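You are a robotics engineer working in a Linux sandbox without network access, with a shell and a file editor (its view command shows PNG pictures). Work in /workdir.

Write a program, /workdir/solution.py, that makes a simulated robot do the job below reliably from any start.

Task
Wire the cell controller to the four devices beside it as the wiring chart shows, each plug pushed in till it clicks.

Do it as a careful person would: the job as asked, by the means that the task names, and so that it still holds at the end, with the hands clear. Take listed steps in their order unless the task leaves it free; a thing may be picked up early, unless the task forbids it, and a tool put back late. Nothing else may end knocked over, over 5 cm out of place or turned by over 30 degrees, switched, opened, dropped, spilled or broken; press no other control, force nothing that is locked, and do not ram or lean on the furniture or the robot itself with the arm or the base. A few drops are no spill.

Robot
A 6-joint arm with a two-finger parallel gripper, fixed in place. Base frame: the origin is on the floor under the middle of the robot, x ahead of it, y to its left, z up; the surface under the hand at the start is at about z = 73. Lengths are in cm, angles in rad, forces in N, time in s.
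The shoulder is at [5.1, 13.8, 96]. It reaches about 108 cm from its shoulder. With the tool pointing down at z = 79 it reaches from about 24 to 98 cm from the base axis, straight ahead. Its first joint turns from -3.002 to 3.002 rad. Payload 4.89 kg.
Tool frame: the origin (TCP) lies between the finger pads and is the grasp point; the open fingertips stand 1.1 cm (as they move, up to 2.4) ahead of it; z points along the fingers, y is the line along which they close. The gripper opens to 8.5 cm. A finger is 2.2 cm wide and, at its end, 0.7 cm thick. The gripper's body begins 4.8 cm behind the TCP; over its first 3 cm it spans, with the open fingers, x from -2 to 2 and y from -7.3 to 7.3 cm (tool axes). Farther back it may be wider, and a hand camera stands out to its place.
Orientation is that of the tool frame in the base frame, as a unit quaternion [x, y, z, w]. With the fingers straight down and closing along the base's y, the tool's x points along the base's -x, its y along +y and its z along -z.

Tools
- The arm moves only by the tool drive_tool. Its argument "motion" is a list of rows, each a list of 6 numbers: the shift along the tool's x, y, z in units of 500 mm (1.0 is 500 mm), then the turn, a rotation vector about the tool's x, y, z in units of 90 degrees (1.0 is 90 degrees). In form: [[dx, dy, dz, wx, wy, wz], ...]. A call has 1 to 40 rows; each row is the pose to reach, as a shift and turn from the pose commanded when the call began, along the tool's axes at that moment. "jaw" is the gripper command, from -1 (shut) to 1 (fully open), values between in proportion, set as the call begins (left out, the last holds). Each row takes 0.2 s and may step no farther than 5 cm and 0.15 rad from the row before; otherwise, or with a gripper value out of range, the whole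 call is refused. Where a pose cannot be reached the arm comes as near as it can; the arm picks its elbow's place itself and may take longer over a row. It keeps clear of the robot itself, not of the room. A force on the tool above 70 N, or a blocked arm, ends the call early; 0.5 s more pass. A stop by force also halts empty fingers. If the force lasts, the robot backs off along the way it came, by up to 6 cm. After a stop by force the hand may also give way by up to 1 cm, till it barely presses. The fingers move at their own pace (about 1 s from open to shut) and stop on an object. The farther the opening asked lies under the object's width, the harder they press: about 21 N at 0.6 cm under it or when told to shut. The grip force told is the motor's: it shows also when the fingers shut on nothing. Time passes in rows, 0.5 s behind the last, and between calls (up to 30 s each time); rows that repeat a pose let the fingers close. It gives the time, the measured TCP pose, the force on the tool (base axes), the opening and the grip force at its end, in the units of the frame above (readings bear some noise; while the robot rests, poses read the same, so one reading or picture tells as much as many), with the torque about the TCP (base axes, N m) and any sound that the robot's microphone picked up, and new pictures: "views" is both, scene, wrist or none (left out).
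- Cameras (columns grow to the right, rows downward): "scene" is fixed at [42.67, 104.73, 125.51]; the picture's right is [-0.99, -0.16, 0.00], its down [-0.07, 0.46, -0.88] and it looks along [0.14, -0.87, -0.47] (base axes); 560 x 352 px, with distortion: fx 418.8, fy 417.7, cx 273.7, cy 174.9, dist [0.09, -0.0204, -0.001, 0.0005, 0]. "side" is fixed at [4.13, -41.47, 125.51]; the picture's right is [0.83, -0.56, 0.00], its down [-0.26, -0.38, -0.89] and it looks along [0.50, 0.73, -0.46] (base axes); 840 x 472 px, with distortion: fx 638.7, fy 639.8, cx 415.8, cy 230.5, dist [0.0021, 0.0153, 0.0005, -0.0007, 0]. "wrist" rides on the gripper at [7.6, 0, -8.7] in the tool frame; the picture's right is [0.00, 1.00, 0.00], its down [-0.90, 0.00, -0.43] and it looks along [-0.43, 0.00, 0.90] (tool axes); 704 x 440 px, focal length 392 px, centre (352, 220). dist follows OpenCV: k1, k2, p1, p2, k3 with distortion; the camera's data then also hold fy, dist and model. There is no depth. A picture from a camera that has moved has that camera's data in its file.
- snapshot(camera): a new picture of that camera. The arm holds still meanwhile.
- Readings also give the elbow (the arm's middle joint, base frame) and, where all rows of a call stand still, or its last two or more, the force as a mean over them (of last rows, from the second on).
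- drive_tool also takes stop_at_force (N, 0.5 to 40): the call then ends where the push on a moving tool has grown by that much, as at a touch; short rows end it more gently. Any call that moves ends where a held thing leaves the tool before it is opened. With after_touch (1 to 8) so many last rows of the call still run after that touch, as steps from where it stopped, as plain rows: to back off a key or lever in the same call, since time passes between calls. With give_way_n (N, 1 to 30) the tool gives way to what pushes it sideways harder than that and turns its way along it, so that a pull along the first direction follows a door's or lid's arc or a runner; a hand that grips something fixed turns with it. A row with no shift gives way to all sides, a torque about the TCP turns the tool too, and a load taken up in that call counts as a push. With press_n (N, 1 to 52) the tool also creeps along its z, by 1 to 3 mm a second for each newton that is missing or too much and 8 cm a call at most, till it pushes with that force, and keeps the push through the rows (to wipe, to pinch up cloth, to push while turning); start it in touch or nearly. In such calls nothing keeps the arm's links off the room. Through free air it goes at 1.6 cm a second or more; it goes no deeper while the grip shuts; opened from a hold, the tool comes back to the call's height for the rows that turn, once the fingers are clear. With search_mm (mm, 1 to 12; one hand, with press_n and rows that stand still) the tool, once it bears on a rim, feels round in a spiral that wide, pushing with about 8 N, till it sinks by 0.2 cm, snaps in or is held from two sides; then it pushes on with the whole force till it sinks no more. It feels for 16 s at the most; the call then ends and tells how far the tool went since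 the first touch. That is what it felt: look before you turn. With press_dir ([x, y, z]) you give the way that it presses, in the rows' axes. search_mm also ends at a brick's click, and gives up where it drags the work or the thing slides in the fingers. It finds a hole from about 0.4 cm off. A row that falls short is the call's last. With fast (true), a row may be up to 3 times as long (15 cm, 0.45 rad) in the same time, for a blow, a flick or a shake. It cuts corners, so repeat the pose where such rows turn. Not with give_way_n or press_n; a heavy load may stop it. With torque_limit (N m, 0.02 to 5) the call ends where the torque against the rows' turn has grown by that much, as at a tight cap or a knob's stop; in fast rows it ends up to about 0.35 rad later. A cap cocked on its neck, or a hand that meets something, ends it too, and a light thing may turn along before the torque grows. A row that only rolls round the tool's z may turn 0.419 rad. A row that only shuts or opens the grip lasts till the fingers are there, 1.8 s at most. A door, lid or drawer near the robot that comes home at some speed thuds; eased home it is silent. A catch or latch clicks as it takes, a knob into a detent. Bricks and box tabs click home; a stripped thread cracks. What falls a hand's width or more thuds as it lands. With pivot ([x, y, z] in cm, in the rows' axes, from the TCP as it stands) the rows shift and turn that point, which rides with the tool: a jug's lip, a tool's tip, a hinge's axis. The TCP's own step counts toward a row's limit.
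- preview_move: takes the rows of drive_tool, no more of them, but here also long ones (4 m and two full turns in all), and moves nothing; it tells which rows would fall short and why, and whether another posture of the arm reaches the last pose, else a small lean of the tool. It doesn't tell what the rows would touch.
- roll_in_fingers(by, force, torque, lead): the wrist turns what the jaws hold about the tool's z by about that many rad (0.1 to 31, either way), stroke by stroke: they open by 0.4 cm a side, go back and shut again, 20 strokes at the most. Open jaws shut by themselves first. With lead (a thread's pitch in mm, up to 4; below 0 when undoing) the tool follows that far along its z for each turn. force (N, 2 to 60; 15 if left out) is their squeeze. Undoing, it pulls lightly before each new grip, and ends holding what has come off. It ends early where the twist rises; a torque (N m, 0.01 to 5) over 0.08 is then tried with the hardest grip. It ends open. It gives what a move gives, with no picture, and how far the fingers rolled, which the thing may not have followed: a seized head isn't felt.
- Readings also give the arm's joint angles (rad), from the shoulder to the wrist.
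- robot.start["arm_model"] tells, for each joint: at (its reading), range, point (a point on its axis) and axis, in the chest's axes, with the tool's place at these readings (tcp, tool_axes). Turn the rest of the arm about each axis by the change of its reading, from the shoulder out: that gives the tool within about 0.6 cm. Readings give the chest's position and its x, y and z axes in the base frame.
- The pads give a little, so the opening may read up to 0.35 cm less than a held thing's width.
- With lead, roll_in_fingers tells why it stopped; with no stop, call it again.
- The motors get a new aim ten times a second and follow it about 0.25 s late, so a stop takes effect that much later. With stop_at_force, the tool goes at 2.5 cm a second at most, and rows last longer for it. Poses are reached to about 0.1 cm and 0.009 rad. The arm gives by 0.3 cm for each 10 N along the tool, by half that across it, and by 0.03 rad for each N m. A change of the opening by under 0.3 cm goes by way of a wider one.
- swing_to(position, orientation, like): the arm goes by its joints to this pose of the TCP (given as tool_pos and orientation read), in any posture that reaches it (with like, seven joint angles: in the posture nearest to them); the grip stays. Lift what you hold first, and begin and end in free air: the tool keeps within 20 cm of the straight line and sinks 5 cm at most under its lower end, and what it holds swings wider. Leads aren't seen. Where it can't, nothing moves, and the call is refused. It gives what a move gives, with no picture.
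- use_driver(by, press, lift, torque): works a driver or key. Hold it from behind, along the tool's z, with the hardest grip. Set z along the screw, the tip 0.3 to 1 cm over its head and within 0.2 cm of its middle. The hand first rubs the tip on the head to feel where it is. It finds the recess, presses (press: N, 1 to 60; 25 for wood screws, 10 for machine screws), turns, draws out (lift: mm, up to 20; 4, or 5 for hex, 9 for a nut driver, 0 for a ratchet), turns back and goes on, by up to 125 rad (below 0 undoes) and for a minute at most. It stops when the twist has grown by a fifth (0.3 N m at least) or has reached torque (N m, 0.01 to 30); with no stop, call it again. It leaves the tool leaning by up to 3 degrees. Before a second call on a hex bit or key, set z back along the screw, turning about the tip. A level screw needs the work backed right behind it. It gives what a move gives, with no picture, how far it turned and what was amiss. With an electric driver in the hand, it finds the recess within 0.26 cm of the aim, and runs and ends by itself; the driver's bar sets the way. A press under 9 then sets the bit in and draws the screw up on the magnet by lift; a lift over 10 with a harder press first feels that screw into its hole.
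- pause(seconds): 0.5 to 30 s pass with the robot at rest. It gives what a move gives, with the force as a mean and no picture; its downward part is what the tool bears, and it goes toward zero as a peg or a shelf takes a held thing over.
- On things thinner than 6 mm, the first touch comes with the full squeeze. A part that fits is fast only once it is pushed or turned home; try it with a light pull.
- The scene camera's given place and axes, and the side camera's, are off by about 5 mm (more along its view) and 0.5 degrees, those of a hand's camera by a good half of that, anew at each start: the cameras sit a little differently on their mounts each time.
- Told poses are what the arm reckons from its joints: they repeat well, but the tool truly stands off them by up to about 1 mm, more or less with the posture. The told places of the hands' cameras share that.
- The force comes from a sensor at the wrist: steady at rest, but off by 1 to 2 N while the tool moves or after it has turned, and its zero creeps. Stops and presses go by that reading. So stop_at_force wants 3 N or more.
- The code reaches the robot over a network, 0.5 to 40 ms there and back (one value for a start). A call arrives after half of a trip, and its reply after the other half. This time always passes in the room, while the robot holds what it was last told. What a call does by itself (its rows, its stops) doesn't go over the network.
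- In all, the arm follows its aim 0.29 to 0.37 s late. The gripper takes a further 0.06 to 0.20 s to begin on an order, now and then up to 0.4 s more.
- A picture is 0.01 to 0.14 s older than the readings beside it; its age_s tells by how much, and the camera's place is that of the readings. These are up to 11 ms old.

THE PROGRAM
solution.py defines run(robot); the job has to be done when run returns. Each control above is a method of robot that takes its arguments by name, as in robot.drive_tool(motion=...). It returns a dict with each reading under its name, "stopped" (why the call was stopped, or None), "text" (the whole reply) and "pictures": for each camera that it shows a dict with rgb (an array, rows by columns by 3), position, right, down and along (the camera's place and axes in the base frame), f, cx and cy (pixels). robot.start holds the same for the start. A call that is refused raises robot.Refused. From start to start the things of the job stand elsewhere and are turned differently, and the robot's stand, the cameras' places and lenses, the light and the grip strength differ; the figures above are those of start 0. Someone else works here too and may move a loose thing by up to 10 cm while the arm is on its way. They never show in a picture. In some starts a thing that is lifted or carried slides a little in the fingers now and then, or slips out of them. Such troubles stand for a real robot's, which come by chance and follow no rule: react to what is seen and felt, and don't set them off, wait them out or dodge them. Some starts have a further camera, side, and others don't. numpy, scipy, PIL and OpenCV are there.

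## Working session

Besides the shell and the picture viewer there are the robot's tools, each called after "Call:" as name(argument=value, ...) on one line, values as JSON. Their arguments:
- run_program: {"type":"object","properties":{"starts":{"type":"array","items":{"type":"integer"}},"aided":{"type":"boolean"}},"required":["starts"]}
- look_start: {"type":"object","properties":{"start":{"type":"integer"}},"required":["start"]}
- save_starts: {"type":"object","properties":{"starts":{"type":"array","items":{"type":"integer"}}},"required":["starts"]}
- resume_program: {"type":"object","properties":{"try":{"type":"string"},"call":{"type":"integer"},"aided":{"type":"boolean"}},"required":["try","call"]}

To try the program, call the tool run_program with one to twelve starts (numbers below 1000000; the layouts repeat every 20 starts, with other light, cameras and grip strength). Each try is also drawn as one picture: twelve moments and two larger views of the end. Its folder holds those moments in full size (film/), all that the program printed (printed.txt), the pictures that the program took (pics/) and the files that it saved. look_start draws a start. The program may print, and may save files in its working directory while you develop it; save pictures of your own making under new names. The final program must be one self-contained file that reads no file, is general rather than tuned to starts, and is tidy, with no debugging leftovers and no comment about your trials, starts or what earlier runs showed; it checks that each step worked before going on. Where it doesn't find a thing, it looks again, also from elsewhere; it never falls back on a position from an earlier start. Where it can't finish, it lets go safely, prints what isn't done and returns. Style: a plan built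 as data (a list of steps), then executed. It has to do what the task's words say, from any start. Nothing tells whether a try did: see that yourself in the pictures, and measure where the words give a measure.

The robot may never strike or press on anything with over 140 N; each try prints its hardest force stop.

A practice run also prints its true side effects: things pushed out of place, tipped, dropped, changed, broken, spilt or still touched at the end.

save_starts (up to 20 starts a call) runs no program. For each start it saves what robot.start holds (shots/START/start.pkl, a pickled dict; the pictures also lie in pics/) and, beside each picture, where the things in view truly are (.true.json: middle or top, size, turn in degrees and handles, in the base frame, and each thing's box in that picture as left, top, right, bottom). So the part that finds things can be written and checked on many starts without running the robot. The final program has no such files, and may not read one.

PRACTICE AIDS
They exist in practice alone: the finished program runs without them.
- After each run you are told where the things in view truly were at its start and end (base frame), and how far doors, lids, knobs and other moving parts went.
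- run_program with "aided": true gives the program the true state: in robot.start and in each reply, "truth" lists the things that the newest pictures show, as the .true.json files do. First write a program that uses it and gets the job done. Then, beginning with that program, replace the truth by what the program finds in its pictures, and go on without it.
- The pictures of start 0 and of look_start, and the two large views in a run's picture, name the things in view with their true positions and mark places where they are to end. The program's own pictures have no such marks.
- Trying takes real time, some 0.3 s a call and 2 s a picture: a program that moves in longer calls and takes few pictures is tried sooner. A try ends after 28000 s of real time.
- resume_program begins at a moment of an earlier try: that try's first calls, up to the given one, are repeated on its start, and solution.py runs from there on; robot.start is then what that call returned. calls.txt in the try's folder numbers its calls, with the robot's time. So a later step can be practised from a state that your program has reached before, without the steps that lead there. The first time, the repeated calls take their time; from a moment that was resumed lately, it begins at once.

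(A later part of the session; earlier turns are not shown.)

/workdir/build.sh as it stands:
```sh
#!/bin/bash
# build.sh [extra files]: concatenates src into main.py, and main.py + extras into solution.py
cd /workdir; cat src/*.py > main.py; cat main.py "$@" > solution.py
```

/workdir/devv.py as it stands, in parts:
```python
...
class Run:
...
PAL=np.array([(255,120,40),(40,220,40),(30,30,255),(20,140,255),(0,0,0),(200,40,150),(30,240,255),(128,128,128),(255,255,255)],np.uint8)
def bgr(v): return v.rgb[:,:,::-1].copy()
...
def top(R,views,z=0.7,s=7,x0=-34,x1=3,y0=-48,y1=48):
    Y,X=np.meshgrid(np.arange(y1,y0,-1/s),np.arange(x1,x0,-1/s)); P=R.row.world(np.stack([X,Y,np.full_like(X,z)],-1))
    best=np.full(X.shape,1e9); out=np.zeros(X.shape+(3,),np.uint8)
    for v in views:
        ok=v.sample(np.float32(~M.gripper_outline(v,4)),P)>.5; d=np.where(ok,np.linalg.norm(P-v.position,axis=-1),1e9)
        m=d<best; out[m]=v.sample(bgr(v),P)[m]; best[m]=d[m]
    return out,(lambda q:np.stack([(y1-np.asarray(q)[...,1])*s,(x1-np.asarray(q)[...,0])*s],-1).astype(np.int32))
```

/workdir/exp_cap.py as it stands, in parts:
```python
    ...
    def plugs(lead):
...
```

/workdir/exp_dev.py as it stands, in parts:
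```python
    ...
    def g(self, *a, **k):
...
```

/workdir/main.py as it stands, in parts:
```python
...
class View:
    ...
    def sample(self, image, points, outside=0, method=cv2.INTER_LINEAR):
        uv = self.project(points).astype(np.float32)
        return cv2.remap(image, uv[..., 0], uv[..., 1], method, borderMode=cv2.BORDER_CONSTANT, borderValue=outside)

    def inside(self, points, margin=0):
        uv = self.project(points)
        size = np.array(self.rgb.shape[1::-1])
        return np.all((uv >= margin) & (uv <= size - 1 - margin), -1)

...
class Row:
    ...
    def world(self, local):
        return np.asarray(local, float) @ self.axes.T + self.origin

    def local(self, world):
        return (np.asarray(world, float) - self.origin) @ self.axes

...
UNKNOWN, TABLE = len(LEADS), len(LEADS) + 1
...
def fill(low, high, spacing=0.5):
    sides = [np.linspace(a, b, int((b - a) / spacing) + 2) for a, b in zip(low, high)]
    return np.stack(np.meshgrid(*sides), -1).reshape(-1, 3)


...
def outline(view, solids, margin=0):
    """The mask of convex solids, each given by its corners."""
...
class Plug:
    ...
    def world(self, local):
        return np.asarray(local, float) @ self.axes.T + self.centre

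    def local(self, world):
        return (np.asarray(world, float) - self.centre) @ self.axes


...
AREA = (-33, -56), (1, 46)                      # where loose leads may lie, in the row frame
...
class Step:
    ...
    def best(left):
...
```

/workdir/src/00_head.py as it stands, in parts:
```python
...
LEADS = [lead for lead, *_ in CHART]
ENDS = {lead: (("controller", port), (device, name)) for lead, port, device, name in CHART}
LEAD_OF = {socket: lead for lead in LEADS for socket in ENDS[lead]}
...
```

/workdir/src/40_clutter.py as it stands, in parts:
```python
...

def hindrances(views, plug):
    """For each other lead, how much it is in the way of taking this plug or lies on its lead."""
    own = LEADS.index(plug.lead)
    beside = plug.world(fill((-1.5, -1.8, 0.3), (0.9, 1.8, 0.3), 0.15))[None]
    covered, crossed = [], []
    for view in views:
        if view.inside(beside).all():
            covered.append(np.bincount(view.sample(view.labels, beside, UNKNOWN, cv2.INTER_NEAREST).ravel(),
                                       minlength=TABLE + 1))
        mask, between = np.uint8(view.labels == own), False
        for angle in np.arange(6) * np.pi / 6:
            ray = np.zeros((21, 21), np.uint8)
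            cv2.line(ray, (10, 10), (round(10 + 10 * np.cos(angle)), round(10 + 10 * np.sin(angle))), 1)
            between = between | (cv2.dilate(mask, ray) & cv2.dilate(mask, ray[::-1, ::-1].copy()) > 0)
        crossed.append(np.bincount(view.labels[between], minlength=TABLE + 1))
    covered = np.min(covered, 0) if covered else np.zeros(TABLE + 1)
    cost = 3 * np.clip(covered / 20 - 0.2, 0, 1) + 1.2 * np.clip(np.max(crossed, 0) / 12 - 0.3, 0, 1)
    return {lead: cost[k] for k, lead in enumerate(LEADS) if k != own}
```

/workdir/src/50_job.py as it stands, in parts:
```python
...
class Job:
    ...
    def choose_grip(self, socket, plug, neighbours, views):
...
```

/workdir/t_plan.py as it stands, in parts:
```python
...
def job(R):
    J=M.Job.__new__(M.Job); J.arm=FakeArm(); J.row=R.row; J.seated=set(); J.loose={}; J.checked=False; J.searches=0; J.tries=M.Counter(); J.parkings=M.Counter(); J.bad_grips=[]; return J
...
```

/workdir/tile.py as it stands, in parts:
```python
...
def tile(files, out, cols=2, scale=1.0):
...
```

```bash
cd /workdir && cat src/50_job.py
```

```text
# ---------------------------------------------------------------- the job

CARRY_HEIGHT = 5.5      # of a held plug, over the seated ones
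MOST_TRIES = 10         # for one plug


class Job:
    def __init__(self, robot):
        self.robot, self.arm = robot, Arm(robot)
        self.row = None
        self.seated = set()         # sockets with their plug in
        self.loose = {}             # socket -> the loose plug that is to go there
        self.overview = []          # the views that those plugs were found in
        self.held = None            # the plug in the fingers, in the tool frame
        self.spot = None            # where that plug can be laid down
        self.checked = False        # whether the seated plugs were seen since the last move
        self.searches = 0
        self.tries, self.parkings = Counter(), Counter()
        self.bad_grips = []

    # ---- finding the housings

    def survey(self):
        """Finds the sockets, and with them the wrist camera's true place."""
        tried = []
        for _, valve, yaw in self.row_guesses():
            if all(np.linalg.norm(valve - other) > 4 for other in tried):
                tried.append(valve)
                if self.measure_row(valve, yaw):
                    return
        raise Trouble("the controller and the devices were not found")

    def row_guesses(self):
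        arm = self.arm
        views = [View(picture) for picture in self.robot.start["pictures"].values()]
        yield from sorted((guess for view in views for guess in guess_rows(view)), key=lambda g: -g[0])[:2]
        for bearing in deg([0, -30, 30, 60, -60]):
            pose = arm.viewpoint(65 * heading(bearing) + TABLE_Z * UP, bearing, deg(15), 58)
            yield from guess_rows(arm.look(*self.overhead(pose), opening=WIDE_OPEN))[:1]

    def measure_row(self, valve, yaw):
        arm, views, spots = self.arm, [], []
        for along in (8, 42, 25):
            middle = valve + along * heading(yaw + np.pi / 2) + SOCKET_HEIGHT * UP
            views.append(arm.look(*self.overhead(arm.viewpoint(middle, yaw, deg(20), 38)), opening=WIDE_OPEN))
            spots += spot_sockets(views[-1], middle, yaw)
            row = match_row(spots, valve, yaw)
            if row is not None:
                break
        else:
            return False
        left, right = row.offsets["code reader"] - 5, row.offsets["door monitor"] + 5
        for y, swing, tilt, distance in ((left, 25, 28, 22), (14, -20, 10, 22), (0, 0, 32, 20),
                                         (-14, 25, 10, 22), (right, -25, 28, 22)):
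            target = row.world([0, y, SOCKET_HEIGHT])
            views.append(arm.look(arm.viewpoint(target, row.yaw + deg(swing), deg(tilt), distance)))
        row, mount, sightings = adjust_row(row, views, 0.8)
        if min(sightings.values()) == 0 or sum(sightings.values()) < 20:
            return False
        self.row, arm.mount = row, mount
        return True

    def overhead(self, pose):
        """A way to a pose that rises first and sinks last."""
        top = max(pose[0][2], self.arm.aim[2])
        return [(np.r_[self.arm.aim[:2], top], self.arm.aim_axes), (np.r_[pose[0][:2], top], pose[1]), pose]

    # ---- finding the plugs

    def seat(self, socket, gap=0.0):
        """The plug as it sits in a socket, or stands off from that by a gap."""
        return Plug(LEAD_OF[socket], self.row.socket(*socket) - (BODY[0] + gap) * heading(self.row.yaw), self.row.axes)

    def open_ends(self, lead):
        """The lead's empty sockets, from right to left."""
        return sorted(set(ENDS[lead]) - self.seated, key=lambda s: self.row.local(self.row.socket(*s))[1])

    def see(self, *poses, **options):
        view = self.arm.look(*poses, **options)
        view.labels = label_pixels(view, self.row)
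        return view

    def see_from_above(self, x, y, tilt, distance):
        """A view of a place in the row frame, taken from over the table in front of the housings."""
        arm, row = self.arm, self.row
        target = row.world([np.clip(x, -27, -5), np.clip(y, -50, 42), 0])
        rise = row.origin[2] + 12.5 - arm.aim[2]
        first = [(arm.aim + rise * UP, arm.aim_axes)] if rise > 0 else []
        return self.see(*first, arm.viewpoint(target, row.yaw, deg(tilt), distance, deg(10)), opening=WIDE_OPEN)

    def sweep(self, x, ys, tilt, distance):
        ys = sorted(ys, reverse=bool(self.row.local(self.arm.aim)[1] > np.mean(ys)))
        return [self.see_from_above(x, y, tilt, distance) for y in ys]

    def loose_only(self, views, lead):
        return without(views, lead, solids_of(self.seat(s) for s in ENDS[lead] if s in self.seated))

    def scan(self):
        """Finds the loose plugs: around their last places, and over the whole table if one is missing."""
        places = np.array([self.row.local(plug.centre) for socket, plug in self.loose.items() if socket not in self.seated])
        stations = (-33, -11, 11, 33)
        near = [y for y in stations if len(places) and np.abs(places[:, 1] - y).min() < 21]
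        self.overview = []
        for x, ys in ((-10, near), (-10, set(stations) - set(near)), (-23, stations)):
            if ys:
                self.overview += self.sweep(x, list(ys), 0, 34)
                if self.map_plugs():
                    return

    def search(self):
        """Looks for missing plugs from other places."""
        self.searches += 1
        self.overview = [view for x in (-8, -22) for view in self.sweep(x, (-48, -32, -16, 0, 16, 32, 42), 12 * self.searches - 18, 28)]
        self.map_plugs()

    def map_plugs(self):
        """Gives each lead's left plug its left socket, so that the cable doesn't cross itself.
        Tells whether all were found."""
        self.loose = {}
        for lead in LEADS:
            ends = self.open_ends(lead)
            plugs = sketch_plugs(self.loose_only(self.overview, lead), self.row, lead)[:len(ends)] if ends else []
            left = np.cross(UP, sum(plug.axes[:, 0] for plug in plugs) + heading(self.row.yaw))
            self.loose.update(zip(ends, sorted(plugs, key=lambda plug: plug.centre @ left)))
        return len(self.loose) + len(self.seated) == len(LEAD_OF)

    def inspect(self, socket):
        """The socket's loose plug and the plugs around it, measured in three close views."""
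        rough, row = self.loose[socket], self.row
        x, y, _ = row.local(rough.world([-3.5, 0, 0]))
        views = [self.see_from_above(x, y + aside, tilt, distance)
                 for aside, tilt, distance in ((8, -8, 25), (0, 14, 27), (-8, -8, 25))]

        def distance(plug):
            return np.linalg.norm(plug.centre - rough.centre)

        leads = {plug.lead for plug in self.loose.values() if distance(plug) < 7}
        plugs = [plug for lead in leads
                 for plug in find_plugs(self.loose_only(views, lead), row, lead, len(self.open_ends(lead)))]
        own = min((plug for plug in plugs if plug.lead == rough.lead), key=distance, default=None)
        if own is None or distance(own) > 3:
            raise Trouble(f"the {rough.lead} plug is not where it was")
        return own, [plug for plug in plugs if plug is not own], views

    # ---- planning

    def make_plan(self):
        """The steps that are left, going by the last look."""
        row = self.row
        loose = {socket: plug for socket, plug in self.loose.items()
                 if socket not in self.seated and self.tries[socket] < MOST_TRIES}
        hindrance = {socket: hindrances(self.overview, plug) for socket, plug in loose.items()}
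        plan, done = [], set(self.seated)
        for socket in order_ends(row, loose, self.seated, hindrance, self.tries):
            done.add(socket)
            path = cable_path(row, socket, OTHER_END[socket] in done)
            plan += [Step("park", other) for other, plug in loose.items()
                     if other not in done and self.parkings[other] < 2 and harm(row, path, plug.centre) > 1.1]
            plan.append(Step("connect", socket))
        if not self.checked:
            plan.insert(0 if "pop" in self.arm.heard else len(plan), Step("check"))
        if set(LEAD_OF) - self.seated - set(self.loose) and self.searches < 3:
            plan.append(Step("search"))
        return plan

    # ---- taking hold

    def least_tilt(self, socket):
        """The tilt with which the arm reaches the socket."""
        for tilt in np.arange(TILT, deg(39), deg(2)):
            axes = hand(self.row.yaw, tilt)
            if all(self.arm.reaches(self.seat(socket).centre + rise * UP - fingertip(0) * axes[:, 2], axes) for rise in (0, 4)):
                break
        return tilt

    def choose_grip(self, socket, plug, neighbours, views):
        row, seated = self.row, [self.seat(s) for s in self.seated]
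        cable, clear = trace_cable(plug, views, row)
        clutter = find_clutter(views + self.overview, row, plug, cable, neighbours + seated)

        def fits(grip):
            return (all(self.arm.reaches(*grip.pose(back)) for back in (0, 5, 10))
                    and hand_fits(row, seated, *grip.pose(), grip.opening))

        def cost(grip):
            return grip.cost + 8 * sum(np.linalg.norm(grip.tip - tip) < 0.9 for tip in self.bad_grips)

        finder = GripFinder(plug, clutter, row, fits)
        grips = list(finder.on_body(self.least_tilt(socket)))
        if min(map(cost, grips), default=99) > 4.5:
            grips += finder.on_cable(cable, clear)
        if not grips:
            raise Trouble(f"the {plug.lead} plug lies where the fingers can't get at it")
        grip = min(grips, key=cost)
        paths = [(cable_path(row, end, second), 0.5) for end in set(LEAD_OF) - self.seated - {socket}
                 for second in (False, LEAD_OF[end] != plug.lead)]
        self.spot = free_spot(clutter, row, plug.centre + grip.draw, paths)
        return grip

    def take(self, socket):
        """Shuts the fingers on the socket's loose plug, or on its cable if the plug is covered, and draws
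        it free. Gives the grip."""
        self.checked = False
        plug, neighbours, views = self.inspect(socket)
        grip = self.choose_grip(socket, plug, neighbours, views)
        lead = plug.lead
        view = self.see(grip.pose(10), grip.pose(5), opening=grip.opening)
        if grip.use == "pull":
            across = grip.tip + np.linspace(-0.6, 0.6, 13)[:, None] * grip.pose()[1][:, 1]
            there = np.any(view.sample(view.labels, across[None], UNKNOWN, cv2.INTER_NEAREST) == LEADS.index(lead))
        else:
            views = without(self.loose_only(views + [view], lead), lead, solids_of(n for n in neighbours if n.lead == lead))
            there = fit_plug(plug, views[-1:], (0.1, 0.1, 0, 0, 0, 0.03)).match > 0.5
            closer = settle_plug(plug, views, self.row)
            grip.tip = grip.tip + (closer.centre - plug.centre) * [1, 1, 0.7]
            grip.yaw += wrap(closer.yaw - plug.yaw)
            plug = closer
        self.bad_grips.append(grip.tip)
        if not there:
            raise Trouble(f"the {lead} plug has moved")
        self.shut_on(plug, grip)
        if grip.draw.any():
            self.arm.shift(grip.draw + 0.15 * UP, step=0.7, stop_at_force=4)
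        return grip

    def shut_on(self, plug, grip):
        arm = self.arm
        arm.move(grip.pose(3), step=2)
        arm.move(grip.pose(), step=1, stop_at_force=6, rest=1)
        if np.linalg.norm(arm.position - grip.pose()[0]) > 0.45:
            raise Trouble(f"the fingers met something at the {plug.lead} plug")
        arm.move(opening=0, rest=2)
        low, high = {"wire": (1.3, 1.72), "shift": (0.45, 1.72), "pull": (0.08, 0.7)}[grip.use]
        if not low < arm.opening < high:
            raise Trouble(f"the fingers shut to {arm.opening:.2f} cm at the {plug.lead} plug")
        if grip.use != "pull":
            forward = unit(arm.axes.T @ plug.axes[:, 0] * [1, 0, 1])
            across = np.array([0, np.sign(np.cos(plug.yaw - grip.yaw)), 0])
            self.held = Plug(plug.lead, arm.axes.T @ (plug.centre - arm.position) * [1, 0, 1],
                             np.stack([forward, across, np.cross(forward, across)], 1))

    def in_hand(self):
        """The held plug in the base frame."""
        return Plug(self.held.lead, self.arm.position + self.arm.axes @ self.held.centre, self.arm.axes @ self.held.axes)

    def holding(self, centre, axes):
        """The tool's pose that puts the held plug there."""
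        tool = axes @ self.held.axes.T
        return centre - tool @ self.held.centre, tool

    def carry(self, x, y, axes):
        """Lifts the held plug and brings it over a place in the row frame, feeling for a caught cable."""
        arm, row = self.arm, self.row
        width, plug = arm.opening, self.in_hand()
        here = row.local(plug.centre)
        way = [([here[0], here[1], CARRY_HEIGHT], plug.axes), ([min(here[0], -6), here[1], CARRY_HEIGHT], plug.axes),
               ([x, y, CARRY_HEIGHT], axes)]
        arrived = arm.move(*[self.holding(row.world(p), a) for p, a in way], step=2, stop_at_force=6)
        if arm.opening < min(width - 0.25, 1.2):
            self.held = None
            raise Trouble(f"the {plug.lead} plug slipped out")
        if not arrived:
            raise Trouble(f"the {plug.lead} lead is caught")

    def lay_down(self):
        """Lays the held plug on its spot, pointing at the faces as far as the wrist allows; if it is
        caught on the way, then where it is."""
        arm, row, plug = self.arm, self.row, self.in_hand()
        hand_yaw = wrap(np.arctan2(-arm.axes[0, 1], arm.axes[1, 1]) - row.yaw)
        swing = np.clip(wrap(row.yaw - plug.yaw), -deg(80) - hand_yaw, deg(80) - hand_yaw)
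        try:
            self.carry(*row.local(self.spot)[:2], turn("z", swing) @ plug.axes)
        except Trouble as trouble:
            print(trouble)
        if self.held is not None:
            arm.shift((self.spot[2] + 0.05 - self.in_hand().centre[2]) * UP, step=1, stop_at_force=4)

    def let_go(self):
        """Lays down what is held, opens the fingers and lifts them clear, giving way to a cable that clings."""
        arm = self.arm
        if self.held is not None and arm.opening > 0.4:
            self.lay_down()
        self.held = None
        for extra in (0.9, 1.5, 2.0, 3.0):
            rise = self.row.origin[2] + 9 - arm.aim[2]
            if rise < 0.5:
                return
            if arm.opening < 2.1 or extra > 1:
                arm.move(opening=arm.opening + extra, rest=2)
            start = arm.aim
            if arm.shift(rise / arm.aim_axes[2, 2] * arm.aim_axes[:, 2], step=1.5, stop_at_force=4):
                return
            arm.move(((start + arm.aim) / 2, arm.aim_axes), step=1, stop_at_force=6)

    # ---- plugging in

    def gap(self):
        """How far the held plug's body stands off the faces."""
        return -self.row.local(self.in_hand().centre)[0] - BODY[0]

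    def enter(self, socket):
        """Sets the held plug's tip into the socket, feeling for the hole if it meets the rim."""
        arm, row = self.arm, self.row
        tip = TIP[KIND[self.held.lead]]

        def pose(gap, rise=0.0):
            return self.holding(self.seat(socket, gap).centre + rise * UP, row.axes)

        arm.move(pose(tip + 1.3, CARRY_HEIGHT - SOCKET_HEIGHT), pose(tip + 1.3), step=2)
        arm.move(pose(tip + 0.5), step=0.5, rest=2)
        arm.move(pose(tip - 0.55), step=0.3, rest=2)
        if self.gap() > tip - 0.22:
            arm.move(pose(tip + 0.15), step=0.4, rest=1)
            arm.move(rest=3, press_n=13, press_dir=[float(v) for v in arm.aim_axes.T @ heading(row.yaw)], search_mm=5)
            arm.aim, arm.aim_axes = arm.position, arm.axes
        return self.gap() < tip - 0.22 or "snap" in arm.heard

    def push_home(self):
        """Pushes the held plug on till it clicks, then takes the load off. Tells whether it clicked."""
        arm, forward = self.arm, heading(self.row.yaw)
        for _ in range(7):
            if "snap" in arm.heard or -arm.force @ forward > 26:
                break
            arm.shift(max(0.25, (arm.position - arm.aim) @ forward + self.gap() + 0.35) * forward, step=0.3, rest=1)
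        if "snap" in arm.heard:
            arm.shift(0.15 * forward, rest=1)
        arm.move((arm.position, arm.axes), step=0.4)
        return "snap" in arm.heard

    def back_out(self):
        self.arm.shift(-max(4 - self.gap(), 0) * heading(self.row.yaw), step=0.7)

    # ---- the steps

    def park(self, socket):
        """Moves a loose plug out of the way of cables that go in before it."""
        self.parkings[socket] += 1
        self.take(socket)

    def connect(self, socket):
        self.tries[socket] += 1
        if self.take(socket).use != "wire":
            return
        lead, row = self.held.lead, self.row
        self.carry(-9.5, row.local(row.socket(*socket))[1], row.axes)
        self.see()
        self.arm.heard = self.arm.heard.replace("snap", "")
        if not (self.enter(socket) and self.push_home()):
            self.back_out()
            raise Trouble(f"the {lead} plug did not click into {' '.join(socket)}")
        self.seated.add(socket)
        self.held = None

    def check(self):
        """Looks at every seated plug, and pushes home one that stands off."""
        self.checked, self.arm.heard = True, ""
        views = self.sweep(-5, (-28, -9, 9, 28), -8, 26)
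        for socket in sorted(self.seated):
            plug = max((fit_plug(self.seat(socket, gap), views, (0.3, 0, 0, 0, 0.02, 0.03)) for gap in (0, 0.7)),
                       key=lambda p: p.match)
            gap = -self.row.local(plug.centre)[0] - BODY[0]
            if plug.match < 0.6:
                print(f"the {plug.lead} plug has come out of {' '.join(socket)}")
                self.seated.remove(socket)
            elif gap > 0.25 and self.tries[socket] < MOST_TRIES:
                self.reseat(socket, plug)

    def reseat(self, socket, plug):
        self.tries[socket] += 2
        self.checked = False
        tilt = self.least_tilt(socket)
        grip = Grip("wire", plug.world([-0.3, 0, FINGER_HALF_WIDTH * np.sin(tilt) - 0.5]), self.row.yaw, tilt, 2.5)
        self.arm.move(grip.pose(10), opening=grip.opening)
        self.shut_on(plug, grip)
        self.arm.heard = ""
        self.push_home()
        self.held = None
        self.let_go()

    def execute(self, step):
        """Does a step, frees the hand whatever came of it, and looks at what is left."""
        try:
            getattr(self, step.action)(*([step.socket] if step.socket else []))
        except Trouble as trouble:
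            print(trouble)
        self.let_go()
        if step.action != "search" and len(self.seated) < len(LEAD_OF):
            self.scan()
```

```bash
cd /workdir && cat t_plan.py devv.py exp_dev.py exp_log.py stops.py grips.py; ls; ls tries* 2>/dev/null | head -50
```

```text
from devv import *
import time,sys
class FakeArm:
    heard=''
    def reaches(s,*a): return True
def job(R):
    J=M.Job.__new__(M.Job); J.arm=FakeArm(); J.row=R.row; J.seated=set(); J.loose={}; J.checked=False; J.searches=0; J.tries=M.Counter(); J.parkings=M.Counter(); J.bad_grips=[]; return J
if __name__=='__main__':
  for run in sys.argv[1:]:
    R=Run(run); J=job(R); J.overview=[R.view(r) for r in R.pics if r['tag'].endswith('scan')][:4]; t0=time.time()
    ok=J.map_plugs(); t1=time.time(); P=J.make_plan(); t2=time.time()
    print(run,ok,round(t1-t0,1),round(t2-t1,1),' '.join(('P:' if s.action=='park' else '')+(M.LEAD_OF[s.socket][:3]+'-'+s.socket[1][:4] if s.socket else s.action) for s in P))
    print('   ',{M.LEAD_OF[s][:3]+s[1][:2]:{k[:3]:round(float(v),1) for k,v in M.hindrances(J.overview,p).items() if v>.1} for s,p in J.loose.items() if max(M.hindrances(J.overview,p).values())>.1})
    R=Run(run); vs=[R.view(r) for r in R.pics[-4:]]
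    print('    gaps',' '.join(f"{-R.row.local(p.centre)[0]-1.4:.2f}/{p.match:.2f}" for s in M.LEAD_OF for p in [max((M.fit_plug(J.seat(s,g),vs,(0.3,0,0,0,.02,.03)) for g in (0,.7)),key=lambda p:p.match)]))
from dev import *
from tile import tile
import main as M
from scipy.spatial.transform import Rotation as Rot
class Run:
    def __init__(s,name):
        s.recs=runlog(name); n=[r for r in s.recs if 'note' in r and 'row' in r['note']][0]['note']
        s.row=M.Row(np.array(n['row'][0]),n['row'][1],n['row'][2]); s.mount=np.array(n['mount'])
        s.pics=[r for r in s.recs if 'file' in r]
    def view(s,r):
        if isinstance(r,int): r=[q for q in s.pics if q['n']>=r][0]
        if 'tool_pos' not in r: r={**[q for q in s.recs if 'tool_pos' in q and q['n']<=r['n']][-1],**r}
        v=M.View(load(r['file']),s.mount,(np.array(r['tool_pos']),Rot.from_quat(r['orientation']).as_matrix(),r['grip_width']))
        v.rec=r; v.labels=M.label_pixels(v,s.row); return v
PAL=np.array([(255,120,40),(40,220,40),(30,30,255),(20,140,255),(0,0,0),(200,40,150),(30,240,255),(128,128,128),(255,255,255)],np.uint8)
def bgr(v): return v.rgb[:,:,::-1].copy()
def truths(r,lead):
    T=r.get('truth') or []; T=T['things'] if isinstance(T,dict) else T; out=[]
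    for t in T:
        if t['name']==lead+' plug':
            yaw=M.deg(t.get('yaw',0)+90); out.append((np.array(t['centre'])+M.heading(yaw)*(0.45-M.TIP[M.KIND[lead]]/2),yaw,t))
    return out
def draw(im,v,p,col=(255,255,255)):
    for s in M.plug_solids(p.lead):
        cv2.polylines(im,[cv2.convexHull((v.project(p.world(s))*8).astype(np.int32))],True,col,1,cv2.LINE_AA,3)
def top(R,views,z=0.7,s=7,x0=-34,x1=3,y0=-48,y1=48):
    Y,X=np.meshgrid(np.arange(y1,y0,-1/s),np.arange(x1,x0,-1/s)); P=R.row.world(np.stack([X,Y,np.full_like(X,z)],-1))
    best=np.full(X.shape,1e9); out=np.zeros(X.shape+(3,),np.uint8)
    for v in views:
        ok=v.sample(np.float32(~M.gripper_outline(v,4)),P)>.5; d=np.where(ok,np.linalg.norm(P-v.position,axis=-1),1e9)
        m=d<best; out[m]=v.sample(bgr(v),P)[m]; best[m]=d[m]
    return out,(lambda q:np.stack([(y1-np.asarray(q)[...,1])*s,(x1-np.asarray(q)[...,0])*s],-1).astype(np.int32))
import traceback
OUT = []; CNT = Counter()
def _wrap(name):
    f = getattr(Job, name)
    def g(self, *a, **k):
        spy = self.robot; old = spy.tag
        spy.tag = (LEAD_OF[a[0]] + " " + name if name in ("connect", "park", "reseat") else name if name in ("scan", "check", "search", "survey") else (old.split() or [""])[0] + " " + name)
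        if name in ("connect", "park"): spy.act = name
        try:
            out = f(self, *a, **k)
            if name == "survey": spy.note(row=[self.row.origin, self.row.yaw, self.row.offsets], mount=self.arm.mount)
            if name == "choose_grip":
                p = a[1]; spy.note(grip=vars(out), plug=vars(p), socket=a[0], seated=list(self.seated), neighbours=[vars(q) for q in a[2]], spot=self.spot, act=spy.act)
                q = self.row.local(p.centre)
                OUT.append(f"{spy.n} {spy.act} {p.lead} {a[0][1]} {q[0]:.1f},{q[1]:.1f} {np.degrees(wrap(p.yaw - self.row.yaw)):.0f} m{p.match:.2f} {out.use} a{p.local(out.tip)[0]:.1f} t{np.degrees(out.tilt):.0f} o{out.opening} d{np.linalg.norm(out.draw):.1f} c{out.cost:.1f}")
                CNT[out.use if spy.act == "connect" else "park"] += 1
            if name == "take" and self.held is not None: spy.note(held=vars(self.held))
            return out
        except Trouble as t:
            if not hasattr(t, "seen"): t.seen = 1; spy.note(trouble=str(t)); OUT.append(f"{spy.n} ! {t}"); print(spy.n, end=" ! ")
            raise
        finally:
            spy.tag = old
    setattr(Job, name, g)
for _n in "survey scan search inspect choose_grip take carry enter push_home let_go connect check park reseat".split():
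    if hasattr(Job, _n): _wrap(_n)
_run = run
def run(robot):
    spy = Spy(robot)
    try: _run(spy)
    except Exception: traceback.print_exc(file=__import__("sys").stdout)
    print("END real", round(time.time() - spy.t0), "calls", spy.n, dict(CNT))
    open("steps.txt", "w").write("\n".join(OUT) + "\n")
import json, time
LOG = open("log.jsonl", "w")
class Spy:
    """dev only: logs every call, with the truth."""
    def __init__(s, robot):
        s.r = robot; s.start = robot.start; s.Refused = robot.Refused; s.n = 0; s.tag = ""; s.truth = []; s.t0 = time.time()
    def __getattr__(s, name):
        f = getattr(s.r, name)
        def call(**kw):
            r = f(**kw); s.n += 1
            if r.get("truth") is not None and r.get("pictures"): s.truth = r["truth"]
            rec = {k: v for k, v in r.items() if k not in ("pictures", "text") and not k.startswith(("chest", "joints allow", "elbow"))}
            rec.update(n=s.n, call=name, tag=s.tag, real=round(time.time() - s.t0, 1), kw={k: (len(v) if k == "motion" else v) for k, v in kw.items()},
                       cams={c: [float(v) for v in p["position"]] for c, p in (r.get("pictures") or {}).items()})
            LOG.write(json.dumps(rec, default=lambda o: np.asarray(o).tolist()) + "\n"); LOG.flush()
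            return r
        return call
    def note(s, **kw):
        LOG.write(json.dumps(dict(note=kw, n=s.n), default=lambda o: np.asarray(o).tolist()) + "\n"); LOG.flush()
from devv import *
import sys
for run in sys.argv[1:]:
    R=Run(run); k=0
    for r in R.recs:
        if r.get('stopped') or (r.get('heard') and 'snap'!=r['heard']):
            k+=1
            if k>7: break
            A=Rot.from_quat(r['orientation']).as_matrix()
            print(run,r['n'],r['tag'],R.row.local(r['tool_pos']).round(1),'tilt',round(np.degrees(np.arcsin(A[:,2]@M.heading(R.row.yaw)))),np.round(r['contact_force']),r.get('heard'),str(r.get('stopped'))[:70])
from devv import *
import sys,re
# grips.py RUN lo hi [cols] : first inspect view of each grip, with plug, grip and draw
lo,hi=int(sys.argv[2]),int(sys.argv[3]); ims=[]; pat=sys.argv[5] if len(sys.argv)>5 else ''
cols=int(sys.argv[4]) if len(sys.argv)>4 else 4
for run,R,r in ((n,R,r) for n in sys.argv[1].split(',') for R in [Run(n)] for r in R.recs):
    g=r.get('note',{}).get('grip')
    if g and lo<=r['n']<=hi and re.search(pat,g['use']):
        v=R.view(r['n']-1); im=bgr(v); p=r['note']['plug']; p=M.Plug(p['lead'],np.array(p['centre']),np.array(p['axes'])); draw(im,v,p)
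        A=M.hand(g['yaw'],g['tilt']); tip=np.array(g['tip'])
        for s in (-1,1):
            q=tip+np.array([[a,s*(g['opening']/2+b),0] for a,b in ((-1.1,0),(1.1,0),(1.1,.75),(-1.1,.75))])@A.T
            cv2.polylines(im,[v.project(q).astype(np.int32)],True,(255,0,255),1,cv2.LINE_AA)
        cv2.arrowedLine(im,*[tuple(v.project(x).astype(int).tolist()) for x in (tip,tip+np.array(g['draw']))],(255,0,255),1,cv2.LINE_AA)
        im=cv2.resize(im[:330,72:632],None,fx=.7,fy=.7,interpolation=cv2.INTER_AREA)
        for c,w in (((255,255,255),3),((0,0,0),1)): cv2.putText(im,f"{run[9:]}:{r['n']} {p.lead} {g['use']} c{g['cost']:.0f}",(3,222),0,.5,c,w)
        ims.append(im)
tile(ims,'v/a.png',cols); print(len(ims))
build.sh
colstat.py
dev.py
devv.py
exp_aided.py
exp_base.py
exp_cap.py
exp_dev.py
exp_log.py
exp_survey.py
grips.py
main.py
mont.py
pics
runs
shots
show.py
solution.py
src
start0
stops.py
t_arch.py
t_blk.py
t_blk2.py
t_chroma.py
t_grip.py
t_lab.py
t_map.py
t_plan.py
t_plug.py
t_px.py
t_slip.py
t_teal.py
tile.py
v
```

```bash
cd /workdir && python - <<'E'
import re
p='src/40_clutter.py'; s=open(p).read()
old=s[s.index('def hindrances'):]
new='''def solid_labels(labels):
    """The labels without the thin fringes of other colours that the leads have along their edges."""
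    solid = np.full_like(labels, UNKNOWN)
    for k in range(UNKNOWN):
        solid[cv2.morphologyEx(np.uint8(labels == k), cv2.MORPH_OPEN, np.ones((3, 3), np.uint8)) > 0] = k
    return solid


def hindrances(views, plug):
    """For each other lead, how much it is in the way of taking this plug or lies on its lead."""
    own = LEADS.index(plug.lead)
    beside = plug.world(fill((-1.5, -1.8, 0.3), (0.9, 1.8, 0.3), 0.15))[None]
    covered, crossed = [], []
    for view in views:
        labels = solid_labels(view.labels)
        if view.inside(beside).all():
            covered.append(np.bincount(view.sample(labels, beside, UNKNOWN, cv2.INTER_NEAREST).ravel(),
                                       minlength=TABLE + 1))
        mask, between = np.uint8(labels == own), False
        for angle in np.arange(6) * np.pi / 6:
            ray = np.zeros((21, 21), np.uint8)
            cv2.line(ray, (10, 10), (round(10 + 10 * np.cos(angle)), round(10 + 10 * np.sin(angle))), 1)
            between = between | (cv2.dilate(mask, ray) & cv2.dilate(mask, ray[::-1, ::-1].copy()) > 0)
        crossed.append(np.bincount(labels[between], minlength=TABLE + 1))
    covered = np.min(covered, 0) if covered else np.zeros(TABLE + 1)
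    cost = 3 * np.clip(covered / 20 - 0.2, 0, 1) + 1.2 * np.clip(np.max(crossed, 0) / 12 - 0.3, 0, 1)
    return {lead: cost[k] for k, lead in enumerate(LEADS) if k != own}
'''
s=s.replace(old,new); open(p,'w').write(s)
E
./build.sh exp_log.py exp_dev.py; ls runs; python t_plan.py $(ls runs | grep 008) 2>&1 | grep -v gaps
```

```text
002_start0
003_start0
004_start0
005_start0
005_start1
005_start13
005_start18
005_start19
005_start5
006_start0
006_start1
006_start15
006_start4
007_start0
007_start9
008_start0
008_start1
008_start15
008_start19
008_start4
008_start9
008_start0 True 1.2 0.6 bla-VENT bla-5 blu-DATA red-POWE blu-1 red-3 ora-4 pur-6 P:yel-SIGN pur-CLAM yel-SIGN P:yel-7 ora-POWE yel-7 gre-2 gre-DATA check
    {'oraPO': {'bla': 1.1}, 'ora4': {'bla': 1.1}}
008_start1 True 1.4 0.6 yel-SIGN bla-VENT bla-5 ora-4 pur-6 yel-7 ora-POWE pur-CLAM red-3 gre-2 blu-DATA red-POWE blu-1 gre-DATA check
    {'blu1': {'red': 1.2}, 'bluDA': {'red': 1.2}, 'red3': {'blu': 1.2}, 'redPO': {'blu': 1.2}, 'oraPO': {'bla': 1.2, 'yel': 1.2}, 'ora4': {'bla': 1.2, 'yel': 1.2}, 'yelSI': {'ora': 0.5}, 'yel7': {'ora': 0.5}}
008_start15 True 1.7 0.8 yel-SIGN ora-POWE bla-VENT P:ora-4 bla-5 ora-4 pur-CLAM pur-6 yel-7 red-3 gre-2 blu-DATA red-POWE blu-1 gre-DATA check
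    {'blu1': {'gre': 1.2}, 'bluDA': {'gre': 1.2}, 'gre2': {'blu': 0.7}, 'greDA': {'blu': 0.7}, 'oraPO': {'bla': 0.2, 'yel': 1.2}, 'ora4': {'bla': 2.6, 'yel': 1.2}, 'blaVE': {'ora': 0.7}, 'bla5': {'ora': 0.7}, 'yelSI': {'ora': 1.2}, 'yel7': {'ora': 1.2}}
008_start19 True 1.5 0.7 pur-6 yel-SIGN bla-VENT ora-4 ora-POWE yel-7 pur-CLAM bla-5 red-3 P:blu-DATA red-POWE blu-1 gre-DATA blu-DATA gre-2 check
    {'blaVE': {'yel': 0.5}, 'bla5': {'yel': 0.5}}
008_start4 True 1.5 0.7 P:yel-7 ora-POWE yel-7 bla-VENT ora-4 pur-6 yel-SIGN pur-CLAM bla-5 blu-DATA red-3 red-POWE blu-1 gre-DATA gre-2 check
    {'gre2': {'blu': 0.5, 'red': 1.0}, 'greDA': {'blu': 1.1, 'red': 1.0}, 'red3': {'yel': 1.2}, 'redPO': {'yel': 1.2}, 'blaVE': {'yel': 1.2}, 'bla5': {'yel': 1.2}}
008_start9 True 1.2 0.6 yel-SIGN pur-CLAM yel-7 ora-POWE pur-6 bla-VENT bla-5 ora-4 red-3 red-POWE blu-1 gre-DATA gre-2 blu-DATA check
    {}
```

```bash
cd /workdir && cat > t_hind.py <<'E'
from t_plan import *
ims=[]
for run in sys.argv[1:]:
    R=Run(run); V=[R.view(r) for r in R.pics if r['tag'].endswith('scan')][:4]
    o,_=top(R,V,z=0.3,s=11,x0=-30,x1=0,y0=-45,y1=45)
    ims.append(o)
cv2.imwrite('v/a.png',np.vstack(ims))
E
python t_hind.py 008_start1 008_start15 008_start4
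```

```text
(no output)
```

View /workdir/v/a.png

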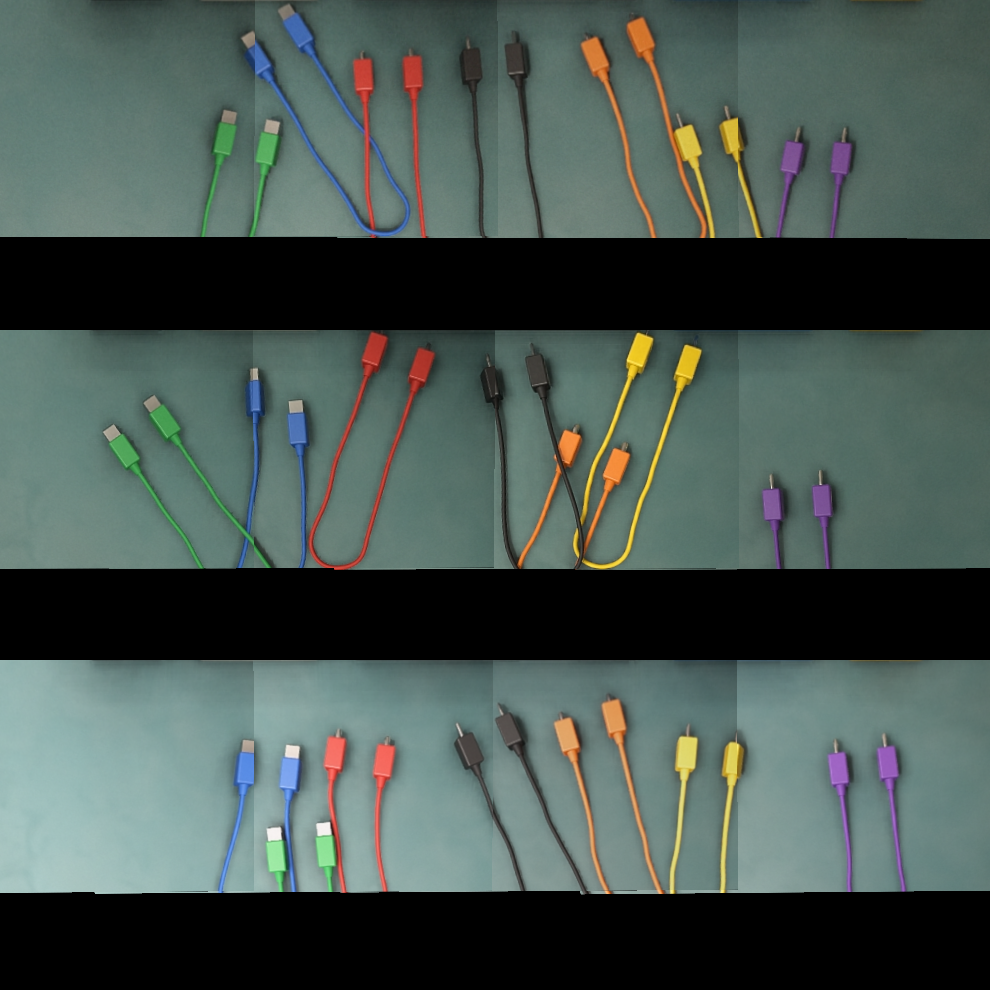

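```bash
cd /workdir && cat > t_hind2.py <<'E'
from t_plan import *
ims=[]
for run,a,b in (('008_start0','orange','black'),('008_start1','orange','black'),('008_start4','red','yellow'),('008_start4','black','yellow'),('008_start19','black','yellow'),('008_start1','orange','yellow')):
    R=Run(run); V=[R.view(r) for r in R.pics if r['tag'].endswith('scan')][:4]; best=None
    for v in V:
        L=M.solid_labels(v.labels); mask=np.uint8(L==M.LEADS.index(a)); bt=False
        for angle in np.arange(6)*np.pi/6:
            ray=np.zeros((21,21),np.uint8); cv2.line(ray,(10,10),(round(10+10*np.cos(angle)),round(10+10*np.sin(angle))),1)
            bt=bt|(cv2.dilate(mask,ray)&cv2.dilate(mask,ray[::-1,::-1].copy())>0)
        m=bt&(L==M.LEADS.index(b))
        if best is None or m.sum()>best[0]: best=(m.sum(),v,m,L)
    n,v,m,L=best; y,x=np.argwhere(m)[n//2]; y0=np.clip(y-40,0,360); x0=np.clip(x-40,0,624)
    ims+= [cv2.resize(i[y0:y0+80,x0:x0+80],None,fx=3,fy=3,interpolation=cv2.INTER_NEAREST) for i in (bgr(v),PAL[L])]
tile(ims,'v/a.png',4)
E
python t_hind2.py
```

```text
(no output)
```

View /workdir/v/a.png

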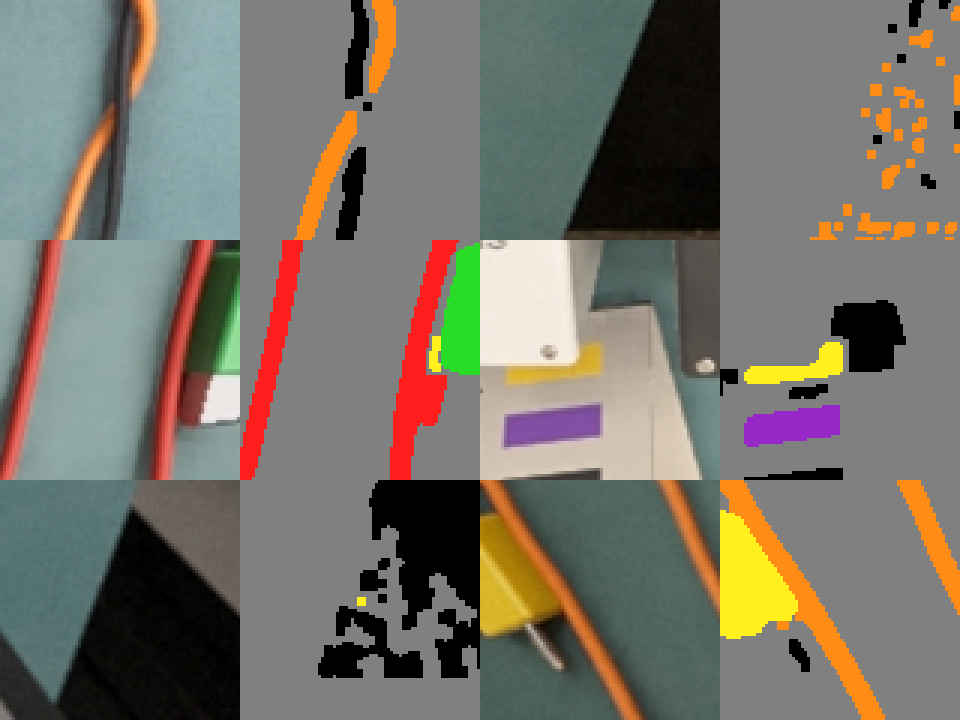

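```bash
cd /workdir && python - <<'E'
p='src/40_clutter.py'; s=open(p).read()
old=s[s.index('def solid_labels'):]
new='''def solid_labels(view, row):
    """The labels in front of the housings, without the thin fringes of other colours along edges."""
    solid = np.full_like(view.labels, UNKNOWN)
    for k in range(UNKNOWN):
        solid[cv2.morphologyEx(np.uint8(view.labels == k), cv2.MORPH_OPEN, np.ones((3, 3), np.uint8)) > 0] = k
    solid[~outline(view, [row.world(fill((*AREA[0], 0), (-1, AREA[1][1], 0), 4))])] = UNKNOWN
    return solid


def crossings(labels, own):
    """For each label, how many of its pixels lie between two parts of a lead."""
    mask, between = np.uint8(labels == own), False
    for angle in np.arange(6) * np.pi / 6:
        ray = np.zeros((21, 21), np.uint8)
        cv2.line(ray, (10, 10), (round(10 + 10 * np.cos(angle)), round(10 + 10 * np.sin(angle))), 1)
        between = between | (cv2.dilate(mask, ray) & cv2.dilate(mask, ray[::-1, ::-1].copy()) > 0)
    return np.bincount(labels[between], minlength=TABLE)


def hindrances(views, row, plugs):
    """For each plug and each other lead, how much that is in the way of taking the plug or lies on its lead."""
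    solids, costs = [solid_labels(view, row) for view in views], {}
    for key, plug in plugs.items():
        own = LEADS.index(plug.lead)
        beside = plug.world(fill((-1.5, -1.8, 0.3), (0.9, 1.8, 0.3), 0.15))[None]
        covered = [np.bincount(view.sample(labels, beside, UNKNOWN, cv2.INTER_NEAREST).ravel(), minlength=TABLE)
                   for view, labels in zip(views, solids) if view.inside(beside).all()] or [np.zeros(TABLE)]
        crossed = [crossings(labels, own) for labels in solids]
        cost = 3 * np.clip(np.min(covered, 0) / 20 - 0.2, 0, 1) + 1.2 * np.clip(np.max(crossed, 0) / 12 - 0.3, 0, 1)
        costs[key] = {lead: cost[k] for k, lead in enumerate(LEADS) if k != own}
    return costs
'''
s=s.replace(old,new); open(p,'w').write(s)
p='src/50_job.py'; s=open(p).read()
s=s.replace("hindrance = {socket: hindrances(self.overview, plug) for socket, plug in loose.items()}","hindrance = hindrances(self.overview, row, loose)")
open(p,'w').write(s)
p='t_plan.py'; s=open(p).read()
i=s.index("    print('   ',{M.LEAD"); j=s.index("    R=Run(run); vs")
s=s[:i]+"    print('   ',{M.LEAD_OF[s][:3]+s[1][:2]:{k[:3]:round(float(v),1) for k,v in h.items() if v>.1} for s,h in M.hindrances(J.overview,R.row,J.loose).items() if max(h.values())>.1})\n"
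open(p,'w').write(s)
E
./build.sh exp_log.py exp_dev.py; python t_plan.py $(ls runs | grep 008) 2>&1
cat > t_grip.py <<'E'
from t_plan import *
# smoke test of choose_grip on the inspect views of an old run
for run in sys.argv[1:]:
    R=Run(run); J=job(R); J.overview=[R.view(r) for r in R.pics if r['tag'].endswith('scan')][:4]
    for r in R.recs:
        n=r.get('note',{})
        if 'grip' in n and 'plug' in n:
            p=n['plug']; p=M.Plug(p['lead'],np.array(p['centre']),np.array(p['axes']))
            V=[R.view(q) for q in R.pics if q['n']<=r['n']][-3:]
            J.overview=[]; J.seated={tuple(s) for s in n.get('seated',[])}
            sock=tuple(n['socket']) if 'socket' in n else M.ENDS[p.lead][0]
            t0=time.time()
            try: g=J.choose_grip(sock,p,[],V)
            except M.Trouble as t: print(r['n'],t); continue
            print(r['n'],p.lead,n['grip']['use'],'->',g.use,f"a{p.local(g.tip)[0]:.1f} t{np.degrees(g.tilt):.0f} o{g.opening} d{np.linalg.norm(g.draw):.1f} c{g.cost:.1f} spot",(R.row.local(J.spot)-R.row.local(p.centre)).round(1)[:2],f'{time.time()-t0:.1f}s')
E
python t_grip.py 008_start0
```

```text
008_start0 True 1.4 0.6 bla-VENT bla-5 blu-DATA red-POWE blu-1 red-3 ora-4 pur-6 P:yel-SIGN pur-CLAM yel-SIGN P:yel-7 ora-POWE yel-7 gre-2 gre-DATA check
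    {'oraPO': {'bla': 1.1}, 'ora4': {'bla': 1.1}}
008_start1 True 1.5 0.6 yel-SIGN bla-VENT bla-5 ora-4 pur-6 yel-7 ora-POWE pur-CLAM red-3 gre-2 blu-DATA red-POWE blu-1 gre-DATA check
    {'blu1': {'red': 1.2}, 'bluDA': {'red': 1.2}, 'red3': {'blu': 1.2}, 'redPO': {'blu': 1.2}, 'oraPO': {'yel': 1.2}, 'ora4': {'yel': 1.2}, 'yelSI': {'ora': 0.5}, 'yel7': {'ora': 0.5}}
008_start15 True 1.5 0.6 yel-SIGN bla-VENT ora-POWE P:ora-4 bla-5 ora-4 pur-CLAM pur-6 yel-7 red-3 gre-2 blu-DATA red-POWE blu-1 gre-DATA check
    {'blu1': {'gre': 1.2}, 'bluDA': {'gre': 1.2}, 'gre2': {'blu': 0.7}, 'greDA': {'blu': 0.7}, 'oraPO': {'bla': 0.2, 'yel': 1.2}, 'ora4': {'bla': 2.6, 'yel': 1.2}, 'blaVE': {'ora': 0.1}, 'bla5': {'ora': 0.1}, 'yelSI': {'ora': 1.2}, 'yel7': {'ora': 1.2}}
008_start19 True 1.5 0.6 pur-6 bla-VENT ora-4 ora-POWE yel-7 pur-CLAM yel-SIGN bla-5 red-3 P:blu-DATA red-POWE blu-1 gre-DATA blu-DATA gre-2 check
    {}
008_start4 True 1.5 0.6 P:yel-7 ora-POWE yel-7 bla-VENT ora-4 pur-6 yel-SIGN pur-CLAM bla-5 blu-DATA red-3 red-POWE blu-1 gre-DATA gre-2 check
    {'gre2': {'blu': 0.5, 'red': 1.0}, 'greDA': {'blu': 1.1, 'red': 1.0}, 'red3': {'yel': 1.2}, 'redPO': {'yel': 1.2}}
008_start9 True 1.3 0.6 yel-SIGN pur-CLAM yel-7 ora-POWE pur-6 bla-VENT bla-5 ora-4 red-3 red-POWE blu-1 gre-DATA gre-2 blu-DATA check
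    {}
16 blue wire -> wire a-0.3 t14 o2.7 d0.0 c0.0 spot [ 7.  -3.5] 0.5s
37 blue wire -> wire a-0.7 t26 o2.7 d2.8 c2.3 spot [-3.7  0.3] 0.6s
58 green wire -> wire a-0.3 t14 o2.7 d0.0 c0.0 spot [-0.2 -1.5] 0.3s
79 green wire -> wire a-0.3 t14 o2.7 d0.0 c0.0 spot [-2.3 -1. ] 0.3s
100 red wire -> wire a-0.3 t14 o2.7 d0.0 c0.0 spot [0. 0.] 0.4s
120 red pull -> pull a-6.2 t4 o1.4 d3.5 c5.5 spot [-1.4 -3.3] 1.5s
132 red wire -> wire a-0.3 t14 o2.7 d2.1 c0.7 spot [-1.1 -1.8] 0.5s
153 orange wire -> wire a-0.3 t14 o2.7 d0.0 c0.0 spot [-2. -7.] 0.3s
173 orange wire -> wire a-0.3 t14 o2.7 d0.0 c0.0 spot [-4.   7.5] 0.4s
197 black pull -> pull a-10.1 t4 o1.4 d4.0 c5.3 spot [-4.7 -0.5] 1.4s
209 black pull -> wire a-0.3 t14 o2.7 d3.4 c41.0 spot [-2.1  2.1] 1.6s
221 black wire -> wire a-0.3 t14 o2.7 d1.9 c1.1 spot [ 0.2 -1.7] 0.5s
243 black wire -> wire a-0.3 t14 o2.7 d0.0 c0.0 spot [0. 0.] 0.5s
263 purple wire -> wire a-1.1 t26 o2.2 d0.0 c3.2 spot [-1.   1.5] 0.3s
283 purple wire -> wire a-0.3 t14 o2.7 d0.0 c0.0 spot [-1.  1.] 0.4s
304 yellow pull -> wire a-0.3 t14 o2.2 d0.0 c4.0 spot [0. 1.] 0.3s
316 yellow wire -> wire a-0.3 t14 o2.7 d0.0 c0.0 spot [0. 0.] 0.4s
336 yellow pull -> pull a-10.5 t4 o1.4 d14.0 c13.7 spot [-14.4   6.4] 1.7s
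348 yellow wire -> wire a-0.3 t14 o2.7 d0.0 c0.0 spot [-0.  0.] 0.5s
```

```bash
cd /workdir; nproc; free -g | head -2; df -h . | tail -1
```

```text
2
               total        used        free      shared  buff/cache   available
Mem:               3           0           3           0           0           3
/dev/vda        252G  2.3G   79G   3% /
```

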